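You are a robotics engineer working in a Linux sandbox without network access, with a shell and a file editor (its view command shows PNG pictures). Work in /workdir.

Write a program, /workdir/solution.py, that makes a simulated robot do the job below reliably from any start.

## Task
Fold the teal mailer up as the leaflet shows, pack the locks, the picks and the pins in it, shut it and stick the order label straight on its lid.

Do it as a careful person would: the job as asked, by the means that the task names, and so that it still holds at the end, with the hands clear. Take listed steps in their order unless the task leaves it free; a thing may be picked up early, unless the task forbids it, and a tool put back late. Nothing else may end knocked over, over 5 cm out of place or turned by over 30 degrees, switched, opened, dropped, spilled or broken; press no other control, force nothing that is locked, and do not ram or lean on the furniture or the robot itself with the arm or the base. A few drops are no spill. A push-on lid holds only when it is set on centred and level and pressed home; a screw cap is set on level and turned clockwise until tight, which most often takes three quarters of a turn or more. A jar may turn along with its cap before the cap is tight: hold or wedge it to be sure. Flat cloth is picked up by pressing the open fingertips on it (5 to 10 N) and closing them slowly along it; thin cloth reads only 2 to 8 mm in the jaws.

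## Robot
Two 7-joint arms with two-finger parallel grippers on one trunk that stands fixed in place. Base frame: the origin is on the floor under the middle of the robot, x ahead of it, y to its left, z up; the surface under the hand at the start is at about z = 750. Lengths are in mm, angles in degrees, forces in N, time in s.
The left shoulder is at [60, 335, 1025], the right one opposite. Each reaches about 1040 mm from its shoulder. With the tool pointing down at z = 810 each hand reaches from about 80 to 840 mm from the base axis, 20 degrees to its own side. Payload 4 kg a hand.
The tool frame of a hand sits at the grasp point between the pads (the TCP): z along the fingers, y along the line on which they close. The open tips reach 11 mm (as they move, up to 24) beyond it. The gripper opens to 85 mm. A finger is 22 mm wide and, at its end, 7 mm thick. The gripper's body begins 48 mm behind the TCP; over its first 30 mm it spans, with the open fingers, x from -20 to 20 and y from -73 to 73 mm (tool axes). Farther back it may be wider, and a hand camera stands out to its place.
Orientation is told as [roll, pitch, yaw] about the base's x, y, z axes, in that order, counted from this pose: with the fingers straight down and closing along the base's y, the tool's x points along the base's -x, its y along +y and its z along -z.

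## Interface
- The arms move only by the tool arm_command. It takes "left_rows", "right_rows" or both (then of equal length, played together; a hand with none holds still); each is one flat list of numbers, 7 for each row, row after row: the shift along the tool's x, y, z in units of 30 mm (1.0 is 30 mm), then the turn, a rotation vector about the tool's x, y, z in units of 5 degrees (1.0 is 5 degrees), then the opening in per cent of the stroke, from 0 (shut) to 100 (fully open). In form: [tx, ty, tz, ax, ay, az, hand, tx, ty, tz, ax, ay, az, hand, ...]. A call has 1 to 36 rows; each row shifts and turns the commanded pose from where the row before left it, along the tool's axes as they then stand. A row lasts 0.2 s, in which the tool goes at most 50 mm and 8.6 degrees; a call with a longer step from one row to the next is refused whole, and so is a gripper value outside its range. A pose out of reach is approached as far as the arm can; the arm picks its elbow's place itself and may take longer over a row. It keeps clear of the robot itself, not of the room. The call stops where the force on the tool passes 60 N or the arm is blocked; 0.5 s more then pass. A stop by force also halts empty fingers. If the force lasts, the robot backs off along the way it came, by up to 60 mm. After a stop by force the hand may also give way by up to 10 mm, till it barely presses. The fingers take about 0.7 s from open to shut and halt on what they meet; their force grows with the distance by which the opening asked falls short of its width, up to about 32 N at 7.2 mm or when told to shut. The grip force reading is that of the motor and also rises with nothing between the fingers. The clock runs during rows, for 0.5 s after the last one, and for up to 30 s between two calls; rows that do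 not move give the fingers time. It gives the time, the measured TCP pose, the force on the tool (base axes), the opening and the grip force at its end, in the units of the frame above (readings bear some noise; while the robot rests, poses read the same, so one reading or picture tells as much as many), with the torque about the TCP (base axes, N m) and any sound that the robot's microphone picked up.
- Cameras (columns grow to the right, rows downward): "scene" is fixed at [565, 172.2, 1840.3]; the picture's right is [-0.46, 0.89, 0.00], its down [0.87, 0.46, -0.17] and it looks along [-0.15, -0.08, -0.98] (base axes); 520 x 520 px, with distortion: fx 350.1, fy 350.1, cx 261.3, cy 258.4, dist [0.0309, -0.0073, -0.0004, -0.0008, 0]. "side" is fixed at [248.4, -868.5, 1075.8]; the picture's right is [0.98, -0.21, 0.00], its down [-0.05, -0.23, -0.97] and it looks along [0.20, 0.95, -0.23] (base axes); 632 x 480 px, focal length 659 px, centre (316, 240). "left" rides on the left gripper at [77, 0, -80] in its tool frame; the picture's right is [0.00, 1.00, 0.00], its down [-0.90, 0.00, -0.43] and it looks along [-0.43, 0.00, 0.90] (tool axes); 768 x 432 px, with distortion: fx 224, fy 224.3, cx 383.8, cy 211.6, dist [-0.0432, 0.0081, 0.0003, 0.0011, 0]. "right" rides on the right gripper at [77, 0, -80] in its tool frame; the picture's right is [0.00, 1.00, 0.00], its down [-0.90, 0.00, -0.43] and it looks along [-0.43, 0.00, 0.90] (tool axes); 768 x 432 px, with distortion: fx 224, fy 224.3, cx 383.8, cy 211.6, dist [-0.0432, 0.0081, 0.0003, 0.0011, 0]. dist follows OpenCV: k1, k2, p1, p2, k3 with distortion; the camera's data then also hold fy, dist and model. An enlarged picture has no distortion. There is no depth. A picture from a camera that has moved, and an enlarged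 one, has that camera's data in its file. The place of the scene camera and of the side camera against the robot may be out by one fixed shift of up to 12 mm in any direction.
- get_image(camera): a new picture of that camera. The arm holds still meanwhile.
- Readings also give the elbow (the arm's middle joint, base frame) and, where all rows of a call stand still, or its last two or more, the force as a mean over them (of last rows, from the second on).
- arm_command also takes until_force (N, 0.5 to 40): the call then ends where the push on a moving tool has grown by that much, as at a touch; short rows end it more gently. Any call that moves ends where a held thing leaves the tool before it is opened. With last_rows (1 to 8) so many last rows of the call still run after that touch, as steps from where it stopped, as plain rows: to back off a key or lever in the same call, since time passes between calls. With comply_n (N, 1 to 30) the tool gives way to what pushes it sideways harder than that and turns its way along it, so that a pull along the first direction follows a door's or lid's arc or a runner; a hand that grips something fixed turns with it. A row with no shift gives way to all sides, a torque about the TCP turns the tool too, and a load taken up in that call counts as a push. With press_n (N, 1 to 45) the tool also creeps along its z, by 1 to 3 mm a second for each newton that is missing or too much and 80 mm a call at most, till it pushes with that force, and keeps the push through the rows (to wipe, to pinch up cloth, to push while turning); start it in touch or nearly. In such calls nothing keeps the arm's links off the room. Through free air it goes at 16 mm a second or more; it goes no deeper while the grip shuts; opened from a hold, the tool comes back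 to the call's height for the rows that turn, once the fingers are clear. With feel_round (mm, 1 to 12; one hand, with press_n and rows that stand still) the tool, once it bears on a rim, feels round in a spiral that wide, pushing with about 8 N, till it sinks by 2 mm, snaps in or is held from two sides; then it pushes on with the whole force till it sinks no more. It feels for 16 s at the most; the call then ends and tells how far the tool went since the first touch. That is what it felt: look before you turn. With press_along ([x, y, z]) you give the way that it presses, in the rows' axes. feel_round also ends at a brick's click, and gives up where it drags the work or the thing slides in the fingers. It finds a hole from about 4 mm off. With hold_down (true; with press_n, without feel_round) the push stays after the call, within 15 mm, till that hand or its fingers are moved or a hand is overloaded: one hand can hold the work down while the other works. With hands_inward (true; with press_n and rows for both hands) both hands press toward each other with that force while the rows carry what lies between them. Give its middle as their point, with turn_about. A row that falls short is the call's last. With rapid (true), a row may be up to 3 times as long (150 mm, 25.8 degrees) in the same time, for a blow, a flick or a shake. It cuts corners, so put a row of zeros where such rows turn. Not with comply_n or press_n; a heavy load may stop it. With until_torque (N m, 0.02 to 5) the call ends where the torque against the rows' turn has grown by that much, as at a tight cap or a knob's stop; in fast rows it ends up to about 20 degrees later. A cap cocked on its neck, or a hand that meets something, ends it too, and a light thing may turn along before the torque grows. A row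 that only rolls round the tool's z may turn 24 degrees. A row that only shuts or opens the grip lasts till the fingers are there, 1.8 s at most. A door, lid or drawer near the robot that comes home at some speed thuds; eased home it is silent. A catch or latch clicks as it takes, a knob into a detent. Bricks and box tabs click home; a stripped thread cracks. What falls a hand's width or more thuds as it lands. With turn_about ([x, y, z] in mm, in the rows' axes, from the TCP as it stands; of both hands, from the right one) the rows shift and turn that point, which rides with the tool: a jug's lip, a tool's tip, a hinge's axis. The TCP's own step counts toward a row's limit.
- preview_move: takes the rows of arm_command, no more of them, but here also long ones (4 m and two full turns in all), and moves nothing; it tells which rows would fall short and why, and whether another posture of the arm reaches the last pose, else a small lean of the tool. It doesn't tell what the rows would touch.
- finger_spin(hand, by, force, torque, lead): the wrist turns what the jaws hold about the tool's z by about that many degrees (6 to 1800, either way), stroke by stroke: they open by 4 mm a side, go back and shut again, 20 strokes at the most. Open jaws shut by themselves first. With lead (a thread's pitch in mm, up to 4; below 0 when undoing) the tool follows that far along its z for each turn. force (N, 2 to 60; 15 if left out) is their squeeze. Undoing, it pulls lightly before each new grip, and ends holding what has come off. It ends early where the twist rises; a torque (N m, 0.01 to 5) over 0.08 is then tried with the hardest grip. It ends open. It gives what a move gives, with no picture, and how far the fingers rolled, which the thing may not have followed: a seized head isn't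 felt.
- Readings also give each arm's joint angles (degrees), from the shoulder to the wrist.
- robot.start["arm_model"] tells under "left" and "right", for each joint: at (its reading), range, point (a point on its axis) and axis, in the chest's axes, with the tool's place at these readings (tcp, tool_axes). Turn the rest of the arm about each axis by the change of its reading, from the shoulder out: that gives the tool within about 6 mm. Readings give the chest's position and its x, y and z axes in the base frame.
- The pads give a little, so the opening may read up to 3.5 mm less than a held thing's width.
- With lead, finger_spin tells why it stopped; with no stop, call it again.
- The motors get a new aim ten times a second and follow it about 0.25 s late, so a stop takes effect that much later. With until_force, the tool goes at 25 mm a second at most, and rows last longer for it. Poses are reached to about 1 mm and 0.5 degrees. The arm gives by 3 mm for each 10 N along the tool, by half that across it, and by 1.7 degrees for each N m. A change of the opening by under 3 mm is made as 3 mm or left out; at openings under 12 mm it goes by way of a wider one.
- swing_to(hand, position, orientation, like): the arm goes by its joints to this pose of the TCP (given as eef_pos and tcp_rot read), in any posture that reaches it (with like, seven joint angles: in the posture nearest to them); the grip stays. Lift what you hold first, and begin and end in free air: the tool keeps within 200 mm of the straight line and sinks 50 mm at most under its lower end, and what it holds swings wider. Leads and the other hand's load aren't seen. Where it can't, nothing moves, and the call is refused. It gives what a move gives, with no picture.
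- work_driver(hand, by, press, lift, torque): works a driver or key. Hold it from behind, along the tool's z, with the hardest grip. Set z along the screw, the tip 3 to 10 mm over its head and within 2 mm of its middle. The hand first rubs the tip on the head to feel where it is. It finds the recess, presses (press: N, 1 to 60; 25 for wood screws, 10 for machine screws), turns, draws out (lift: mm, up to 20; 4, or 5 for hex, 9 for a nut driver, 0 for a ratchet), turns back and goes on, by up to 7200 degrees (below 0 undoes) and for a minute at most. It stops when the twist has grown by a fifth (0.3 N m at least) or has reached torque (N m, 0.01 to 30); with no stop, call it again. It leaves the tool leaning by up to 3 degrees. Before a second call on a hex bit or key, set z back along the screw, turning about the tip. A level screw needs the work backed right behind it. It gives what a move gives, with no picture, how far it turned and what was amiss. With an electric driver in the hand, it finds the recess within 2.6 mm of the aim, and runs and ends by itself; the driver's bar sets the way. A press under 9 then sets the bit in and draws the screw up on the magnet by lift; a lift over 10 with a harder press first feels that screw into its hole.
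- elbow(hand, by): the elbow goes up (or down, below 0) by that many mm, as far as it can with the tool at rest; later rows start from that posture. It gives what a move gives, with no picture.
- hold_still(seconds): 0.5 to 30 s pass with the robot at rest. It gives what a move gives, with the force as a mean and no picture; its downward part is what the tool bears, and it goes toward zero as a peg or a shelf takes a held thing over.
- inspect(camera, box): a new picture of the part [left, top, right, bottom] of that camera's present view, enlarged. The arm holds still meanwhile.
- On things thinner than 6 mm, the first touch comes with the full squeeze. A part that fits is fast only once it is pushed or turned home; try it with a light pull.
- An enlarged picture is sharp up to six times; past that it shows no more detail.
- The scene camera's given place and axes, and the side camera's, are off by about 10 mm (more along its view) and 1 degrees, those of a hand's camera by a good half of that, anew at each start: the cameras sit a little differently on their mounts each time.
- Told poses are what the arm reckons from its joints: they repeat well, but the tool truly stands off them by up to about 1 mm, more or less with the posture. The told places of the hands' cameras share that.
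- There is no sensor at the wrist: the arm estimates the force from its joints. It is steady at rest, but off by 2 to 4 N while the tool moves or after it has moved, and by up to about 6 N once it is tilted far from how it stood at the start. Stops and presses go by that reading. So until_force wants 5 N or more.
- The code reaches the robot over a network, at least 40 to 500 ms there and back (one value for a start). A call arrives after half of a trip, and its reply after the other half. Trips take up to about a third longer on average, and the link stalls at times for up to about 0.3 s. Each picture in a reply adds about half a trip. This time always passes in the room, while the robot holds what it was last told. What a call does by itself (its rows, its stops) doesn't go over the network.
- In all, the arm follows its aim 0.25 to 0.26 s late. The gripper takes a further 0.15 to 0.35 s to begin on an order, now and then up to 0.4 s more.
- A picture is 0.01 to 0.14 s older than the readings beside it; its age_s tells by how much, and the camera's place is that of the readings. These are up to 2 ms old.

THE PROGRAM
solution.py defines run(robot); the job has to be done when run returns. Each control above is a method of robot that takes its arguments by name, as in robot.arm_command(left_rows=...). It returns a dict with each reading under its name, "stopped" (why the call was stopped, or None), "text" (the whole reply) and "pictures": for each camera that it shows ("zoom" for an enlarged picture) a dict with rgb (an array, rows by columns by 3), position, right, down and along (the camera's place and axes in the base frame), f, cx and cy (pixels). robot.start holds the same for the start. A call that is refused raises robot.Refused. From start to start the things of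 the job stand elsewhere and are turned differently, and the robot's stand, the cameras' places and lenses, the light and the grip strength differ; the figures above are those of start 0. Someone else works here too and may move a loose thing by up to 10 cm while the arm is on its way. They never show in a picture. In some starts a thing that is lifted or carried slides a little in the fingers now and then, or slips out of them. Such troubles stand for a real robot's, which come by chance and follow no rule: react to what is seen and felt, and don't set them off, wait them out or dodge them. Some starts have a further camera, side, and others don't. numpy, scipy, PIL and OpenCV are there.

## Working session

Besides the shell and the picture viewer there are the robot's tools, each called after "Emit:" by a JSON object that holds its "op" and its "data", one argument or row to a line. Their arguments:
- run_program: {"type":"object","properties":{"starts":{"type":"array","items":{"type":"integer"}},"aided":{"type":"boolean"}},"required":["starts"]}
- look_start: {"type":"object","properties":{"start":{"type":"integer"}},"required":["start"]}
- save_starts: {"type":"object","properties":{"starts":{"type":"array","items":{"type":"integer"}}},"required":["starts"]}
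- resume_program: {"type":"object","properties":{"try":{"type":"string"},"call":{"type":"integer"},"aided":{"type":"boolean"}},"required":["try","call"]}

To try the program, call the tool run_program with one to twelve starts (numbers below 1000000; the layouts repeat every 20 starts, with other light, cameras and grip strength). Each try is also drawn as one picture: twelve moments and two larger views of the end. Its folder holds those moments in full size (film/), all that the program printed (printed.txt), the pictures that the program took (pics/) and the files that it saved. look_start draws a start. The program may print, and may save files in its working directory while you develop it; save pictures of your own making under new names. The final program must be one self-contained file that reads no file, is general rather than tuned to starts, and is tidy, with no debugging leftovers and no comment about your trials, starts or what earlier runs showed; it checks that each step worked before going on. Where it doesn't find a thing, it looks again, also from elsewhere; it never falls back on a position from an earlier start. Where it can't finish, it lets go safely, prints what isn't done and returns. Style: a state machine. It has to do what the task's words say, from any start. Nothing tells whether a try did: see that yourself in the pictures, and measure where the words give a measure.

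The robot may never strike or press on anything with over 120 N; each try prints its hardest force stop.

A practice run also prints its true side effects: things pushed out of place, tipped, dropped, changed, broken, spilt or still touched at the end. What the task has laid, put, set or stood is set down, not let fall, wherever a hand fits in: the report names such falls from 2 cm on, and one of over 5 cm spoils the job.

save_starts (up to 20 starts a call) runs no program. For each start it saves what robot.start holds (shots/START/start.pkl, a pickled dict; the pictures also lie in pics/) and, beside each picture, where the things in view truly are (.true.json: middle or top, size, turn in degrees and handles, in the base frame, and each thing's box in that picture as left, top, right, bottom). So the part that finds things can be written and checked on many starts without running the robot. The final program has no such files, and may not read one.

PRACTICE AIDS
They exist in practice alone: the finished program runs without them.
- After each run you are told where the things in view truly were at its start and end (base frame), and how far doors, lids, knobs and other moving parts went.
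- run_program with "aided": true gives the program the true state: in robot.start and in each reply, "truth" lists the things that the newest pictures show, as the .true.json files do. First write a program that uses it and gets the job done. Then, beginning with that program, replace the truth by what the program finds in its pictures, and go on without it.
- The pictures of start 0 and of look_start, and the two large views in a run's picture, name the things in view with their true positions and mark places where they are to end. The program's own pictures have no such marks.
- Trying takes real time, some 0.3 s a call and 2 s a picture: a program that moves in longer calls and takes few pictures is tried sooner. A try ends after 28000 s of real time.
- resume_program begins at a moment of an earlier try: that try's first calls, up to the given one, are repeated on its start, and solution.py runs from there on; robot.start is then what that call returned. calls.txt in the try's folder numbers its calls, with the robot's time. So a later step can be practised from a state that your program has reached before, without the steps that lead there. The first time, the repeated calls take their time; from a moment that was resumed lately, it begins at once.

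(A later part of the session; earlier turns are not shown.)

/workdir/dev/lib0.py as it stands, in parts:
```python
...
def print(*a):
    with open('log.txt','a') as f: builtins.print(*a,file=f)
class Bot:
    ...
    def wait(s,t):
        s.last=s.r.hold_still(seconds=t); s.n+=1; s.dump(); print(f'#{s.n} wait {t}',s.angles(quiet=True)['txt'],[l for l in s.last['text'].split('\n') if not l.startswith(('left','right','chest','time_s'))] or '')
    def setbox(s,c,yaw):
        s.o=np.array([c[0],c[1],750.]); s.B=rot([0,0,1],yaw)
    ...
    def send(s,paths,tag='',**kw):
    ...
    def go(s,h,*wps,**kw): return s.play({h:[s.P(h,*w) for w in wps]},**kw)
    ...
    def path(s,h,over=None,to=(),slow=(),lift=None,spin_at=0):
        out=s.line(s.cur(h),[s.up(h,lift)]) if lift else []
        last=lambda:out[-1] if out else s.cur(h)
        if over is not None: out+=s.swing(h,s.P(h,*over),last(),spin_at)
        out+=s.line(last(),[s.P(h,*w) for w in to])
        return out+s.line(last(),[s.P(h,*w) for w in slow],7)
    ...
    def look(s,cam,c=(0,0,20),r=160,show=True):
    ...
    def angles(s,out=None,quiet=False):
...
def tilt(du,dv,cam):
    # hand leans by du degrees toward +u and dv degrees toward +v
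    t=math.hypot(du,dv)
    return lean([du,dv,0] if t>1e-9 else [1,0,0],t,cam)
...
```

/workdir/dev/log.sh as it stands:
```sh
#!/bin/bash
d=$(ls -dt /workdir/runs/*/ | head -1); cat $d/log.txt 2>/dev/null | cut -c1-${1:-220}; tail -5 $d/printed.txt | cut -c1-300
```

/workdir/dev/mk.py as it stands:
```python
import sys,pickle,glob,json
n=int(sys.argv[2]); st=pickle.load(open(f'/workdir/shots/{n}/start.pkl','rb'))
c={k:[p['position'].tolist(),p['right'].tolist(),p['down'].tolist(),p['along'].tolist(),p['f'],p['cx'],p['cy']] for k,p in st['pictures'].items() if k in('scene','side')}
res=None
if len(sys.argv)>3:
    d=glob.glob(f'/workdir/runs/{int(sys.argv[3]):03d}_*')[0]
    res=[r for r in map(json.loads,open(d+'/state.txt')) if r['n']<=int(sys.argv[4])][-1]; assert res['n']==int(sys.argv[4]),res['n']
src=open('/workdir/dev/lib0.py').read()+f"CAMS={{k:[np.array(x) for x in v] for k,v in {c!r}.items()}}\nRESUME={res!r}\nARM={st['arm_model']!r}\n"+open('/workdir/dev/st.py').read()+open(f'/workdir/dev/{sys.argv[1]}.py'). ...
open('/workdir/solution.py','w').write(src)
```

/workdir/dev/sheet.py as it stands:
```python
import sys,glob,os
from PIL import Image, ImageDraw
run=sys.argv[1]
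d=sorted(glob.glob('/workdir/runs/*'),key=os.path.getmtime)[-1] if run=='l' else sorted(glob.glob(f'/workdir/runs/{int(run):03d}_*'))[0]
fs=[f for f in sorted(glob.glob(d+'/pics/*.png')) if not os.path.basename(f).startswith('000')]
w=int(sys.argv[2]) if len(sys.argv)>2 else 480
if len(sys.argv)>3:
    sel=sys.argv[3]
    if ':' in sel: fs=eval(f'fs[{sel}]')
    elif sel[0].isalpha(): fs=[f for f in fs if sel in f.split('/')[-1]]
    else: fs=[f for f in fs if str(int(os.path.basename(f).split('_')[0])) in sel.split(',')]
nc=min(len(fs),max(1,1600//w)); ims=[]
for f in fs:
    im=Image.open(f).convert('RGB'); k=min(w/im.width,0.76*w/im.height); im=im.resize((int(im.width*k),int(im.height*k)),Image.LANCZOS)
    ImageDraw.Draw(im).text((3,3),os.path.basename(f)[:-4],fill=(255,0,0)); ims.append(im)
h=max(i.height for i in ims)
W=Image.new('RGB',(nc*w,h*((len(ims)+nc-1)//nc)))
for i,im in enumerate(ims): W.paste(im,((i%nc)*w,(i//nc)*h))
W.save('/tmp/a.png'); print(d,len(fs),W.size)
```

```bash
cd /workdir; dev/log.sh 170 | grep -v '^left\|^right\|^chest' | tail -36; python3 dev/sheet.py l 520
```

```text
#130 presswall l[-91 -11 57] d13 F(1 0 35) | Linner=87 Llid_wing=89 Louter=90 Lwall_top=92 Rinner=91 Rlid_wing=172 Router=90 Rwall_top=88 back=91 box(-2,3,2) -2deg lid=-2
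#131 off r[213 73 143] | Rlid_wing=104 box(-1,3,2) -2deg front=90 lid=-15
#132  r[9 50 122] | 
#133 35 r[10 -43 96] | Llid_wing=90 Rlid_wing=103 box(-1,3,1) -2deg lid=52
#134 tuck r[10 -19 94] F(0 -3 2) | box(-1,3,2) -2deg lid=55 tuck_flap=108
#135 in r[10 -25 73] | box(-1,3,1) -2deg lid=69 tuck_flap=109
#137 0 r[9 -53 58] F(-0 -1 3) | Llid_wing=89 front=89 lid=85 tuck_flap=94
#139  r[10 -53 50] d4 F(-1 -2 7) | lid=91 tuck_flap=88
#140  r[10 -52 135] | box(-1,3,2) -2deg
#141 wait 3  
#142    Lfront_ear=89
#143  r[10 -35 60] | 
#144  r[11 -36 53] d5 F(-0 0 7) | box(-1,3,1) -2deg lid=92
#145  r[11 -36 53] d17 F(-1 1 25) | 
#146 wait 5  
#148  r[11 -35 131] | box(-1,3,2) -2deg lid=91
#149 wait 5  
#151  l[-162 -10 136] F(3 -0 1) | box(-1,3,1) -2deg
/workdir/runs/052_start0 5 (1560, 788)
```

View /tmp/a.png

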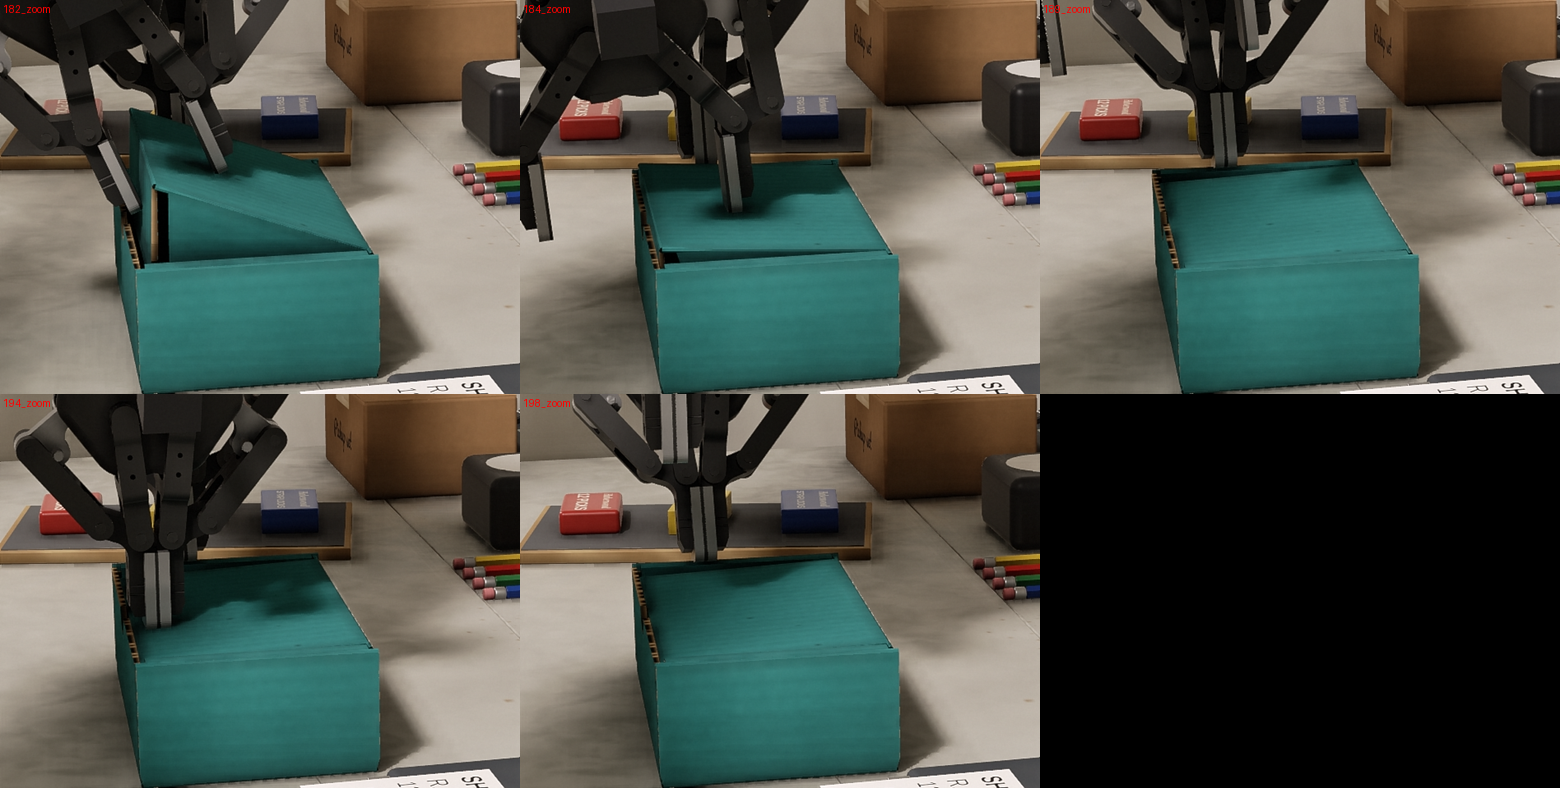

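```bash
cd /workdir; cat > dev/e7.py <<'E'
def run(robot):
    b=Bot(robot); b.setbox([396,-253],-90)
    b.look('side',(0,20,70),90); b.look('scene',(0,30,70),100)
    R=tilt(0,0,[0,-1,0])
    b.send({'right':b.path('right',([0,-30,130],R,100),lift=150)}); b.look('right')
    R=tilt(0,0,[0,1,0])
    b.send({'right':b.path('right',([0,-30,130],tilt(0,0,[-1,0,0]),100))}); b.look('right')
    b.send({'right':b.path('right',([0,-60,120],R,100))}); b.look('right')
E
python3 dev/mk.py e7 0 52 151
```

```text
(no output)
```

Emit:
{"op": "resume_program", "data": {
  "try": "052_start0",
  "call": 151,
  "aided": true
}}

```text
start 0: the program ran to its end; ended at 425 s after 8 calls; force stops 0; side effects: none; picture: runs/053_start0/film.png
truly, at the start (base frame, mm): teal mailer middle [387.0, 94.0, 751.0], turned -90.0 degrees; locks middle [470.0, 456.0, 767.0], turned -99.0 degrees; teal mailer inside top [391.0, 94.0, 753.0], turned -90.0 degrees; picks middle [333.0, 484.0, 767.0], turned -97.0 degrees; pins middle [401.0, 470.0, 767.0], turned -106.0 degrees; order label middle [396.0, -253.0, 825.0], turned -89.0 degrees; goods board middle [401.0, 470.0, 754.0], turned -102.0 degrees; teal mailer right outer wall middle [387.0, -22.0, 751.0], turned to -0.0 degrees (shut 90.0, open 0.0); parcel middle [592.0, 620.0, 785.0], turned -90.0 degrees; teal mailer right front ear middle [310.0, -13.0, 751.0], turned to -0.0 degrees (shut 90.0, open 0.0); teal mailer right wall top middle [387.0, -53.0, 751.0], turned to -0.0 degrees (shut 90.0, open 0.0); teal mailer front wall middle [308.0, 94.0, 751.0], turned to 0.0 degrees (shut 90.0, open 0.0); teal mailer right back ear middle [465.0, -13.0, 751.0], turned to 0.0 degrees (shut 90.0,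 open 0.0); teal mailer back wall middle [466.0, 94.0, 751.0], turned to -0.0 degrees (shut 90.0, open 0.0); teal mailer right inner wall middle [387.0, -83.0, 751.0], turned to -0.0 degrees (shut 90.0, open 0.0); label cassette middle [620.0, 420.0, 774.0], turned -90.0 degrees
truly, at the end (base frame, mm): teal mailer middle [384.0, 94.0, 751.0], turned -92.0 degrees; locks middle [470.0, 456.0, 767.0], turned -99.0 degrees; picks middle [333.0, 484.0, 767.0], turned -97.0 degrees; pins middle [401.0, 470.0, 767.0], turned -106.0 degrees; order label middle [396.0, -253.0, 825.0], turned -89.0 degrees; teal mailer left wall top middle [386.0, 180.0, 806.0], turned to 91.9 degrees (shut 90.0, open 0.0); label feeder middle [446.0, -252.0, 787.0], turned -89.0 degrees; teal mailer left outer wall middle [386.0, 183.0, 779.0], turned to 89.5 degrees (shut 90.0, open 0.0); teal mailer left lid wing middle [387.0, 172.0, 785.0], turned to 89.3 degrees (shut 90.0, open 0.0); teal mailer left inner wall middle [386.0, 176.0, 780.0], turned to 87.3 degrees (shut 90.0, open 0.0); teal mailer left back ear middle [415.0, 179.0, 777.0], turned to 89.4 degrees (shut 90.0, open 0.0); teal mailer lid middle [384.0, 94.0, 804.0], turned to 91.2 degrees (shut 90.0, open 0.0); teal mailer tuck flap middle [335.0, 96.0, 778.0], turned to 88.4 degrees (shut 90.0, open 0.0); teal mailer front wall middle [332.0, 96.0, 779.0], turned to 89.2 degrees (shut 90.0, open 0.0); teal mailer back wall middle [435.0, 93.0, 779.0], turned to 91.2 degrees (shut 90.0, open 0.0); goods board middle [401.0, 470.0, 754.0], turned -102.0 degrees
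truly, parts that move: teal mailer right outer wall turns from 90 (shut) to 0 (open) degrees: -0 at the start, -0 to 89.5 on the way, 89.5 at the end; teal mailer right front ear turns from 90 (shut) to 0 (open) degrees: -0 at the start, -0 to 89.4 on the way, 89.4 at the end; teal mailer right wall top turns from 90 (shut) to 0 (open) degrees: -0 at the start, -0 to 88.1 on the way, 88.1 at the end; teal mailer front wall turns from 90 (shut) to 0 (open) degrees: 0 at the start, 0 to 89.5 on the way, 89.2 at the end; teal mailer right back ear turns from 90 (shut) to 0 (open) degrees: 0 at the start, 0 to 0 on the way, 0 at the end; teal mailer back wall turns from 90 (shut) to 0 (open) degrees: -0 at the start, -0 to 91.2 on the way, 91.2 at the end; teal mailer right inner wall turns from 90 (shut) to 0 (open) degrees: -0 at the start, -0 to 91.2 on the way, 91.2 at the end; teal mailer right lid wing turns from 90 (shut) to 0 (open) degrees: 172 at the start, 103.3 to 172 on the way, 103.3 at the end
```

```bash
cd /workdir; dev/log.sh 170 | grep -v '^left\|^right\|^chest' | tail -36; python3 dev/sheet.py l 780
```

```text
#152    Louter=90 Lwall_top=92 Rfront_ear=89 Rinner=91 Rlid_wing=103 Router=90 Rwall_top=88 back=91 box(-347,-12,1) -2deg front=89 lid=91 tuck_flap=88
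#154  r[-1 -30 132] | Lback_ear=89 Linner=87 Llid_wing=89
#156  r[-1 -29 132] | 
#158  r[-1 -59 122] | 
/workdir/runs/053_start0 5 (1560, 1776)
```

View /tmp/a.png

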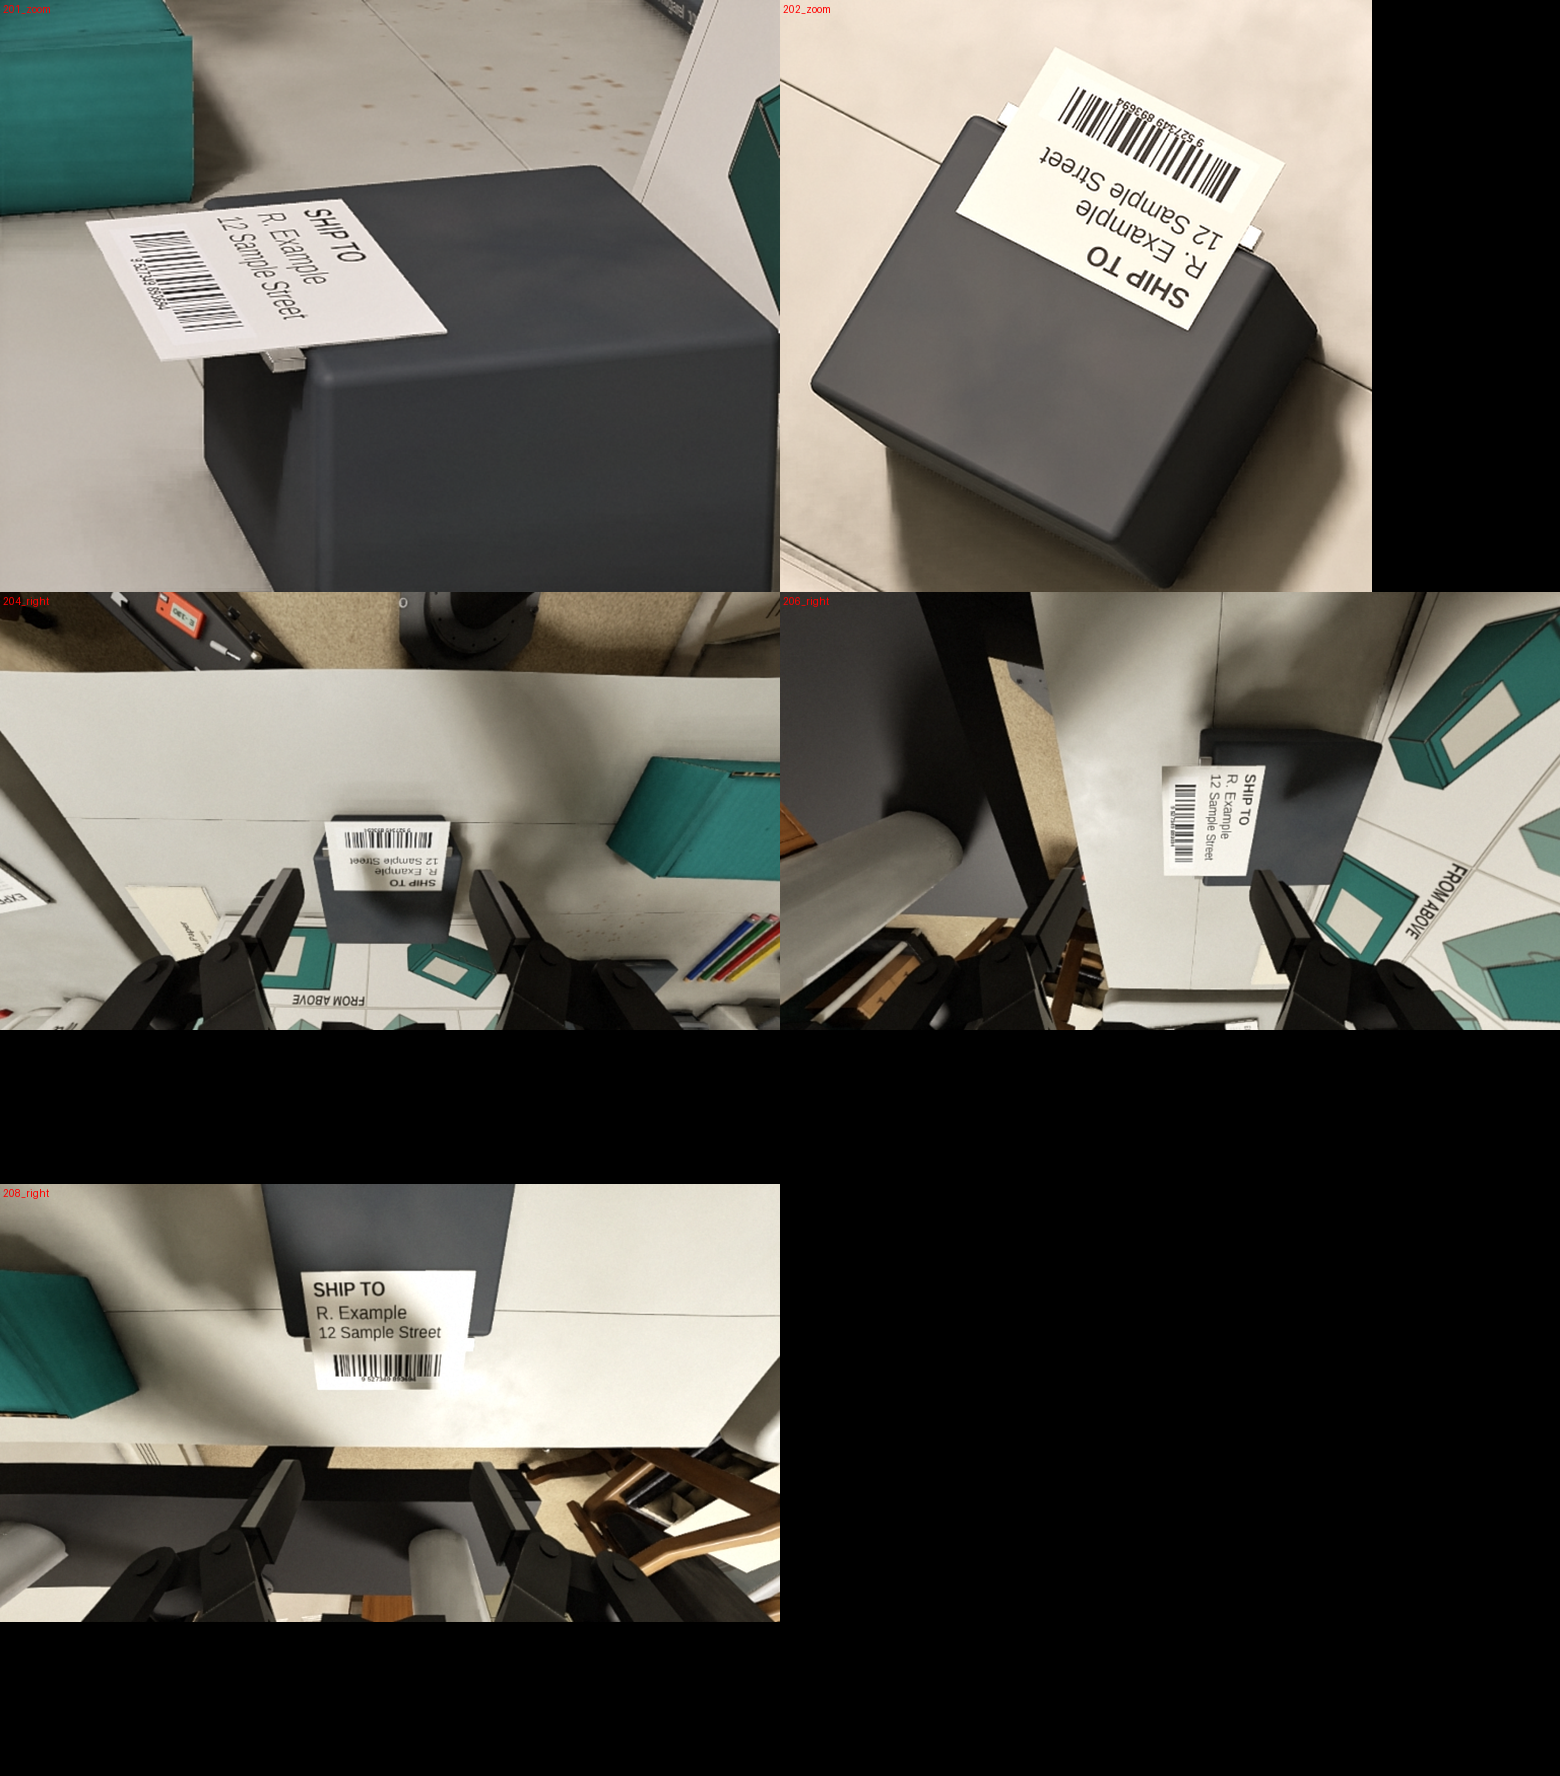

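```bash
cd /workdir; cat > dev/e7.py <<'E'
def run(robot):
    b=Bot(robot); b.setbox([396,-253],-90); h='right'
    R=tilt(85,0,[0,1,0]); g=25
    b.send({'left':b.path('left',([-330,-20,330],tilt(0,0,[-1,0,0]),100),lift=200)})
    b.send({h:b.path(h,([100,-25,150],R,g),[([70,-25,76],R,g)],lift=150)}); 
    b.go(h,([27,-25,75.5],R,g),step=10); b.look('side',(0,0,70),90)
    b.go(h,*[([27,-25,75.5],R,0)]*4)
    b.go(h,([27,-25,85],R,0),step=3); b.look('side',(0,0,70),90)
    b.go(h,([27,-22,105],R,0),step=3); b.look('side',(0,0,70),90)
    b.go(h,([27,-22,135],R,0),step=4); b.look('side',(0,0,100),90)
    b.go(h,([27,-22,175],R,0),step=6); b.wait(1); b.look('side',(0,0,140),90); b.look('scene',(0,0,140),100)
    print(b.last['text'])
E
python3 dev/mk.py e7 0 53 158
```

```text
(no output)
```

Emit:
{"op": "resume_program", "data": {
  "try": "053_start0",
  "call": 158,
  "aided": true
}}

```text
start 0: the program ran to its end; ended at 449 s after 15 calls; force stops 0; side effects: order label is still touched; picture: runs/054_start0/film.png
truly, at the start (base frame, mm): teal mailer middle [387.0, 94.0, 751.0], turned -90.0 degrees; locks middle [470.0, 456.0, 767.0], turned -99.0 degrees; teal mailer inside top [391.0, 94.0, 753.0], turned -90.0 degrees; picks middle [333.0, 484.0, 767.0], turned -97.0 degrees; pins middle [401.0, 470.0, 767.0], turned -106.0 degrees; order label middle [396.0, -253.0, 825.0], turned -89.0 degrees; goods board middle [401.0, 470.0, 754.0], turned -102.0 degrees; teal mailer right outer wall middle [387.0, -22.0, 751.0], turned to -0.0 degrees (shut 90.0, open 0.0); parcel middle [592.0, 620.0, 785.0], turned -90.0 degrees; teal mailer right front ear middle [310.0, -13.0, 751.0], turned to -0.0 degrees (shut 90.0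, open 0.0); teal mailer right wall top middle [387.0, -53.0, 751.0], turned to -0.0 degrees (shut 90.0, open 0.0); teal mailer front wall middle [308.0, 94.0, 751.0], turned to 0.0 degrees (shut 90.0, open 0.0); teal mailer right back ear middle [465.0, -13.0, 751.0], turned to 0.0 degrees (shut 90.0, open 0.0); teal mailer back wall middle [466.0, 94.0, 751.0], turned to -0.0 degrees (shut 90.0, open 0.0); teal mailer right inner wall middle [387.0, -83.0, 751.0], turned to -0.0 degrees (shut 90.0, open 0.0); label cassette middle [620.0, 420.0, 774.0], turned -90.0 degrees
truly, at the end (base frame, mm): locks middle [470.0, 456.0, 767.0], turned -99.0 degrees; picks middle [333.0, 484.0, 767.0], turned -97.0 degrees; pins middle [401.0, 470.0, 767.0], turned -106.0 degrees; order label middle [399.0, -253.0, 916.0], turned -88.0 degrees; label feeder middle [446.0, -252.0, 787.0], turned -89.0 degrees; mailer leaflet middle [628.0, -275.0, 893.0], turned -90.0 degrees; teal mailer lid middle [384.0, 94.0, 804.0], turned to 91.2 degrees (shut 90.0, open 0.0); teal mailer right wall top middle [381.0, 9.0, 807.0], turned to 88.1 degrees (shut 90.0, open 0.0); teal mailer left wall top middle [386.0, 180.0, 806.0], turned to 91.9 degrees (shut 90.0, open 0.0); teal mailer front wall middle [332.0, 96.0, 779.0], turned to 89.2 degrees (shut 90.0, open 0.0); teal mailer back wall middle [435.0, 93.0, 779.0], turned to 91.2 degrees (shut 90.0, open 0.0); teal mailer right outer wall middle [381.0, 6.0, 779.0], turned to 89.5 degrees (shut 90.0, open 0.0); teal mailer left lid wing middle [387.0, 172.0, 785.0], turned to 89.3 degrees (shut 90.0, open 0.0); teal mailer left inner wall middle [386.0, 176.0, 780.0], turned to 87.3 degrees (shut 90.0, open 0.0); teal mailer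 left outer wall middle [386.0, 183.0, 779.0], turned to 89.5 degrees (shut 90.0, open 0.0); adding machine zero key middle [728.0, -301.0, 781.0], slid to -0.0 (shut 0.0, open 3.0)
truly, parts that move: teal mailer right outer wall turns from 90 (shut) to 0 (open) degrees: -0 at the start, -0 to 89.5 on the way, 89.5 at the end; teal mailer right front ear turns from 90 (shut) to 0 (open) degrees: -0 at the start, -0 to -0 on the way, -0 at the end; teal mailer right wall top turns from 90 (shut) to 0 (open) degrees: -0 at the start, -0 to 88.1 on the way, 88.1 at the end; teal mailer front wall turns from 90 (shut) to 0 (open) degrees: 0 at the start, 0 to 89.2 on the way, 89.2 at the end; teal mailer right back ear turns from 90 (shut) to 0 (open) degrees: 0 at the start, 0 to 0 on the way, 0 at the end; teal mailer back wall turns from 90 (shut) to 0 (open) degrees: -0 at the start, -0 to 91.2 on the way, 91.2 at the end; teal mailer right inner wall turns from 90 (shut) to 0 (open) degrees: -0 at the start, -0 to 91.2 on the way, 91.2 at the end; teal mailer lid turns from 90 (shut) to 0 (open) degrees: 91.2 at the start, 91.2 to 91.2 on the way, 91.2 at the end
```

```bash
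cd /workdir; dev/log.sh 170 | grep -v '^left\|^right_[eto]\|^chest' | tail -36; python3 dev/sheet.py l 520
```

```text
#159  l[-329 -21 329] | Lwall_top=92 Rinner=91 Rlid_wing=103 Router=90 Rwall_top=88 back=91 box(-347,-12,1) -2deg front=89 lid=91 tuck_flap=88
#160  r[69 -24 77] F(-3 -1 2) | 
#161  r[26 -25 77] F(-3 -2 1) | 
#163  r[26 -25 77] F(-3 -2 2) | 
#164  r[26 -25 87] F(-3 -2 1) | 
#166  r[26 -22 106] F(-3 -1 1) | 
#168  r[26 -22 136] | 
#170  r[26 -21 176] | 
#171 wait 1  
time_s: 447.7
right_wrist_force: [-2.5, 1.8, 1.6]
right_mean force: [-2.49, 1.81, 1.49]
right_wrist_torque: [-0.16, 0.12, -0.43]
right_finger_force: 24.6
right_joint angles: [-46.2, 56.2, -6.1, 110.4, -46.1, 90.5, 76.7]
/workdir/runs/054_start0 6 (1560, 790)
```

View /tmp/a.png

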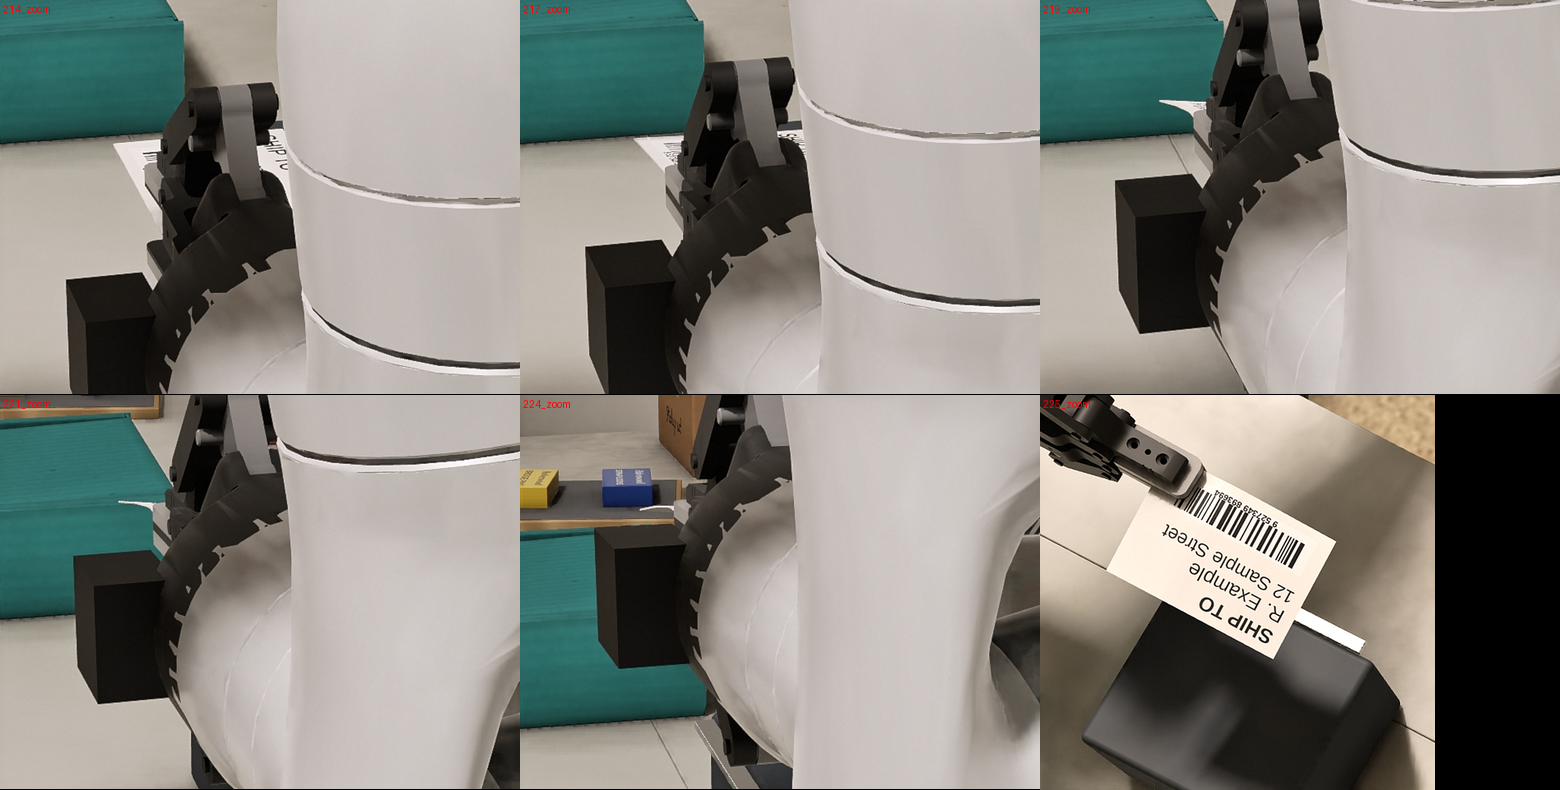

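```bash
cd /workdir; cat > dev/e7.py <<'E'
def lab(b):
    A=b.angles(quiet=True); x=A.get('order_label')
    if x: print('   label',b.B.T@(np.array(x['centre'])-b.o),x['yaw'],x['tilt'],x['foot_top_z'],x['size'])
def run(robot):
    b=Bot(robot); b.setbox([384,94],-92); h='right'
    b.send({'left':b.path('left',([-100,0,170],tilt(-60,0,[1,0,0]),100),[([-100,0,75],tilt(-60,0,[1,0,0]),100)])})
    R=tilt(70,0,[0,1,0])
    b.send({h:b.path(h,([42,-24,150],R,0),[([42,-24,112],R,0)])}); b.look('left'); lab(b)
    b.go(h,([42,-24,96],R,0),step=3); b.look('left'); lab(b)
    b.go(h,([42,-24,81],R,0),step=3); b.look('left'); lab(b)
    V=tilt(-10,0,[-1,0,0])
    b.send({'left':b.path('left',([-30,0,110],V,0),[([-16,-5,70],V,0)],lift=110)})
    b.go(h,*[([42,-24,81],R,20)]*3,([47,-24,74],R,20),step=3); b.look('left'); lab(b)
    b.go('left',([-14,-5,60],V,0,[0,0,-8]),step=3); b.look('left'); lab(b)
    b.go(h,([60,-24,74],R,20),step=3); b.look('left'); lab(b)
    b.go(h,([80,-24,74],R,20),step=3); b.look('left'); lab(b)
    b.go(h,([130,-24,90],R,20),step=6); b.look('left'); lab(b)
    b.go('left',([-14,-5,110],V,0),step=10); b.look('left'); lab(b)
E
python3 dev/mk.py e7 0 54 173
```

```text
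(no output)
```

Emit:
{"op": "resume_program", "data": {
  "try": "054_start0",
  "call": 173,
  "aided": true
}}

```text
start 0: the program ran to its end; ended at 488 s after 20 calls; force stops 0; side effects: none; picture: runs/055_start0/film.png
truly, at the start (base frame, mm): teal mailer middle [387.0, 94.0, 751.0], turned -90.0 degrees; locks middle [470.0, 456.0, 767.0], turned -99.0 degrees; teal mailer inside top [391.0, 94.0, 753.0], turned -90.0 degrees; picks middle [333.0, 484.0, 767.0], turned -97.0 degrees; pins middle [401.0, 470.0, 767.0], turned -106.0 degrees; order label middle [396.0, -253.0, 825.0], turned -89.0 degrees; goods board middle [401.0, 470.0, 754.0], turned -102.0 degrees; teal mailer right outer wall middle [387.0, -22.0, 751.0], turned to -0.0 degrees (shut 90.0, open 0.0); parcel middle [592.0, 620.0, 785.0], turned -90.0 degrees; teal mailer right front ear middle [310.0, -13.0, 751.0], turned to -0.0 degrees (shut 90.0, open 0.0); teal mailer right wall top middle [387.0, -53.0, 751.0], turned to -0.0 degrees (shut 90.0, open 0.0); teal mailer front wall middle [308.0, 94.0, 751.0], turned to 0.0 degrees (shut 90.0, open 0.0); teal mailer right back ear middle [465.0, -13.0, 751.0], turned to 0.0 degrees (shut 90.0, open 0.0); teal mailer back wall middle [466.0, 94.0, 751.0], turned to -0.0 degrees (shut 90.0, open 0.0); teal mailer right inner wall middle [387.0, -83.0, 751.0], turned to -0.0 degrees (shut 90.0, open 0.0); label cassette middle [620.0, 420.0, 774.0], turned -90.0 degrees
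truly, at the end (base frame, mm): locks middle [470.0, 456.0, 767.0], turned -99.0 degrees; picks middle [333.0, 484.0, 767.0], turned -97.0 degrees; pins middle [401.0, 470.0, 767.0], turned -106.0 degrees; order label middle [385.0, 72.0, 807.0], turned -91.0 degrees; teal mailer lid middle [384.0, 94.0, 804.0], turned to 91.5 degrees (shut 90.0, open 0.0); teal mailer right wall top middle [381.0, 9.0, 807.0], turned to 88.1 degrees (shut 90.0, open 0.0); teal mailer right outer wall middle [381.0, 6.0, 779.0], turned to 89.5 degrees (shut 90.0, open 0.0); teal mailer right inner wall middle [381.0, 13.0, 780.0], turned to 91.2 degrees (shut 90.0, open 0.0); teal mailer left wall top middle [386.0, 179.0, 806.0], turned to 91.9 degrees (shut 90.0, open 0.0); teal mailer right lid wing middle [382.0, 22.0, 785.0], turned to 103.3 degrees (shut 90.0, open 0.0); teal mailer left lid wing middle [387.0, 171.0, 784.0], turned to 89.3 degrees (shut 90.0, open 0.0); teal mailer tuck flap middle [335.0, 96.0, 778.0], turned to 88.0 degrees (shut 90.0, open 0.0); teal mailer front wall middle [332.0, 96.0, 779.0], turned to 89.3 degrees (shut 90.0, open 0.0); teal mailer back wall middle [435.0, 93.0, 779.0], turned to 91.2 degrees (shut 90.0, open 0.0); teal mailer left inner wall middle [386.0, 176.0, 780.0], turned to 87.3 degrees (shut 90.0, open 0.0); teal mailer left outer wall middle [386.0, 183.0, 779.0], turned to 89.5 degrees (shut 90.0, open 0.0)
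truly, parts that move: teal mailer right outer wall turns from 90 (shut) to 0 (open) degrees: -0 at the start, -0 to 89.5 on the way, 89.5 at the end; teal mailer right front ear turns from 90 (shut) to 0 (open) degrees: -0 at the start, -0 to -0 on the way, -0 at the end; teal mailer right wall top turns from 90 (shut) to 0 (open) degrees: -0 at the start, -0 to 88.1 on the way, 88.1 at the end; teal mailer front wall turns from 90 (shut) to 0 (open) degrees: 0 at the start, 0 to 89.3 on the way, 89.3 at the end; teal mailer right back ear turns from 90 (shut) to 0 (open) degrees: 0 at the start, 0 to 0 on the way, 0 at the end; teal mailer back wall turns from 90 (shut) to 0 (open) degrees: -0 at the start, -0 to 91.2 on the way, 91.2 at the end; teal mailer right inner wall turns from 90 (shut) to 0 (open) degrees: -0 at the start, -0 to 91.2 on the way, 91.2 at the end; teal mailer left wall top turns from 90 (shut) to 0 (open) degrees: 91.9 at the start, 91.9 to 91.9 on the way, 91.9 at the end
```

```bash
cd /workdir; dev/log.sh 170 | grep -v '^left\|^right_[eto]\|^chest' | tail -36; python3 dev/sheet.py l 520
```

```text
#174  l[-99 1 74] F(2 0 3) | Linner=87 Llid_wing=89 Louter=90 Lwall_top=92 Rinner=91 Router=90 Rwall_top=88 back=91 front=89 lid=91
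#175  r[40 -24 113] | 
#176    tuck_flap=88
   label [18.   0.6 93. ] -88.0 33 [817.0, 869.0] [90.0, 66.0, 0.0]
#177  r[41 -23 96] F(-1 -3 2) | 
   label [18.   1.6 80. ] -90.0 29 [807.0, 853.0] [90.0, 66.0, 0.0]
#179  r[41 -24 81] | 
   label [15.9  2.6 72. ] -91.0 21 [806.0, 838.0] [90.0, 66.0, 0.0]
#181  l[-16 -4 69] | tuck_flap=89
#182  r[46 -24 74] | 
   label [21.   1.7 64. ] -91.0 9 [805.0, 824.0] [90.0, 66.0, 0.0]
#184  l[-15 -6 57] F(1 -1 7) | lid=92 tuck_flap=88
   label [21.   1.7 65. ] -91.0 10 [804.0, 825.0] [90.0, 66.0, 0.0]
#186  r[59 -23 75] | 
   label [22.   1.8 63. ] -91.0 8 [805.0, 821.0] [90.0, 66.0, 0.0]
#188  r[79 -24 75] | 
   label [22.   1.8 59. ] -91.0 3 [805.0, 812.0] [90.0, 66.0, 0.0]
#190  r[129 -23 90] | 
   label [22.   1.8 59. ] -91.0 3 [805.0, 812.0] [90.0, 66.0, 0.0]
#192  l[-14 -5 110] | 
   label [22.   1.8 57. ] -91.0 3 [804.0, 809.0] [90.0, 66.0, 0.0]
/workdir/runs/055_start0 10 (1560, 1580)
```

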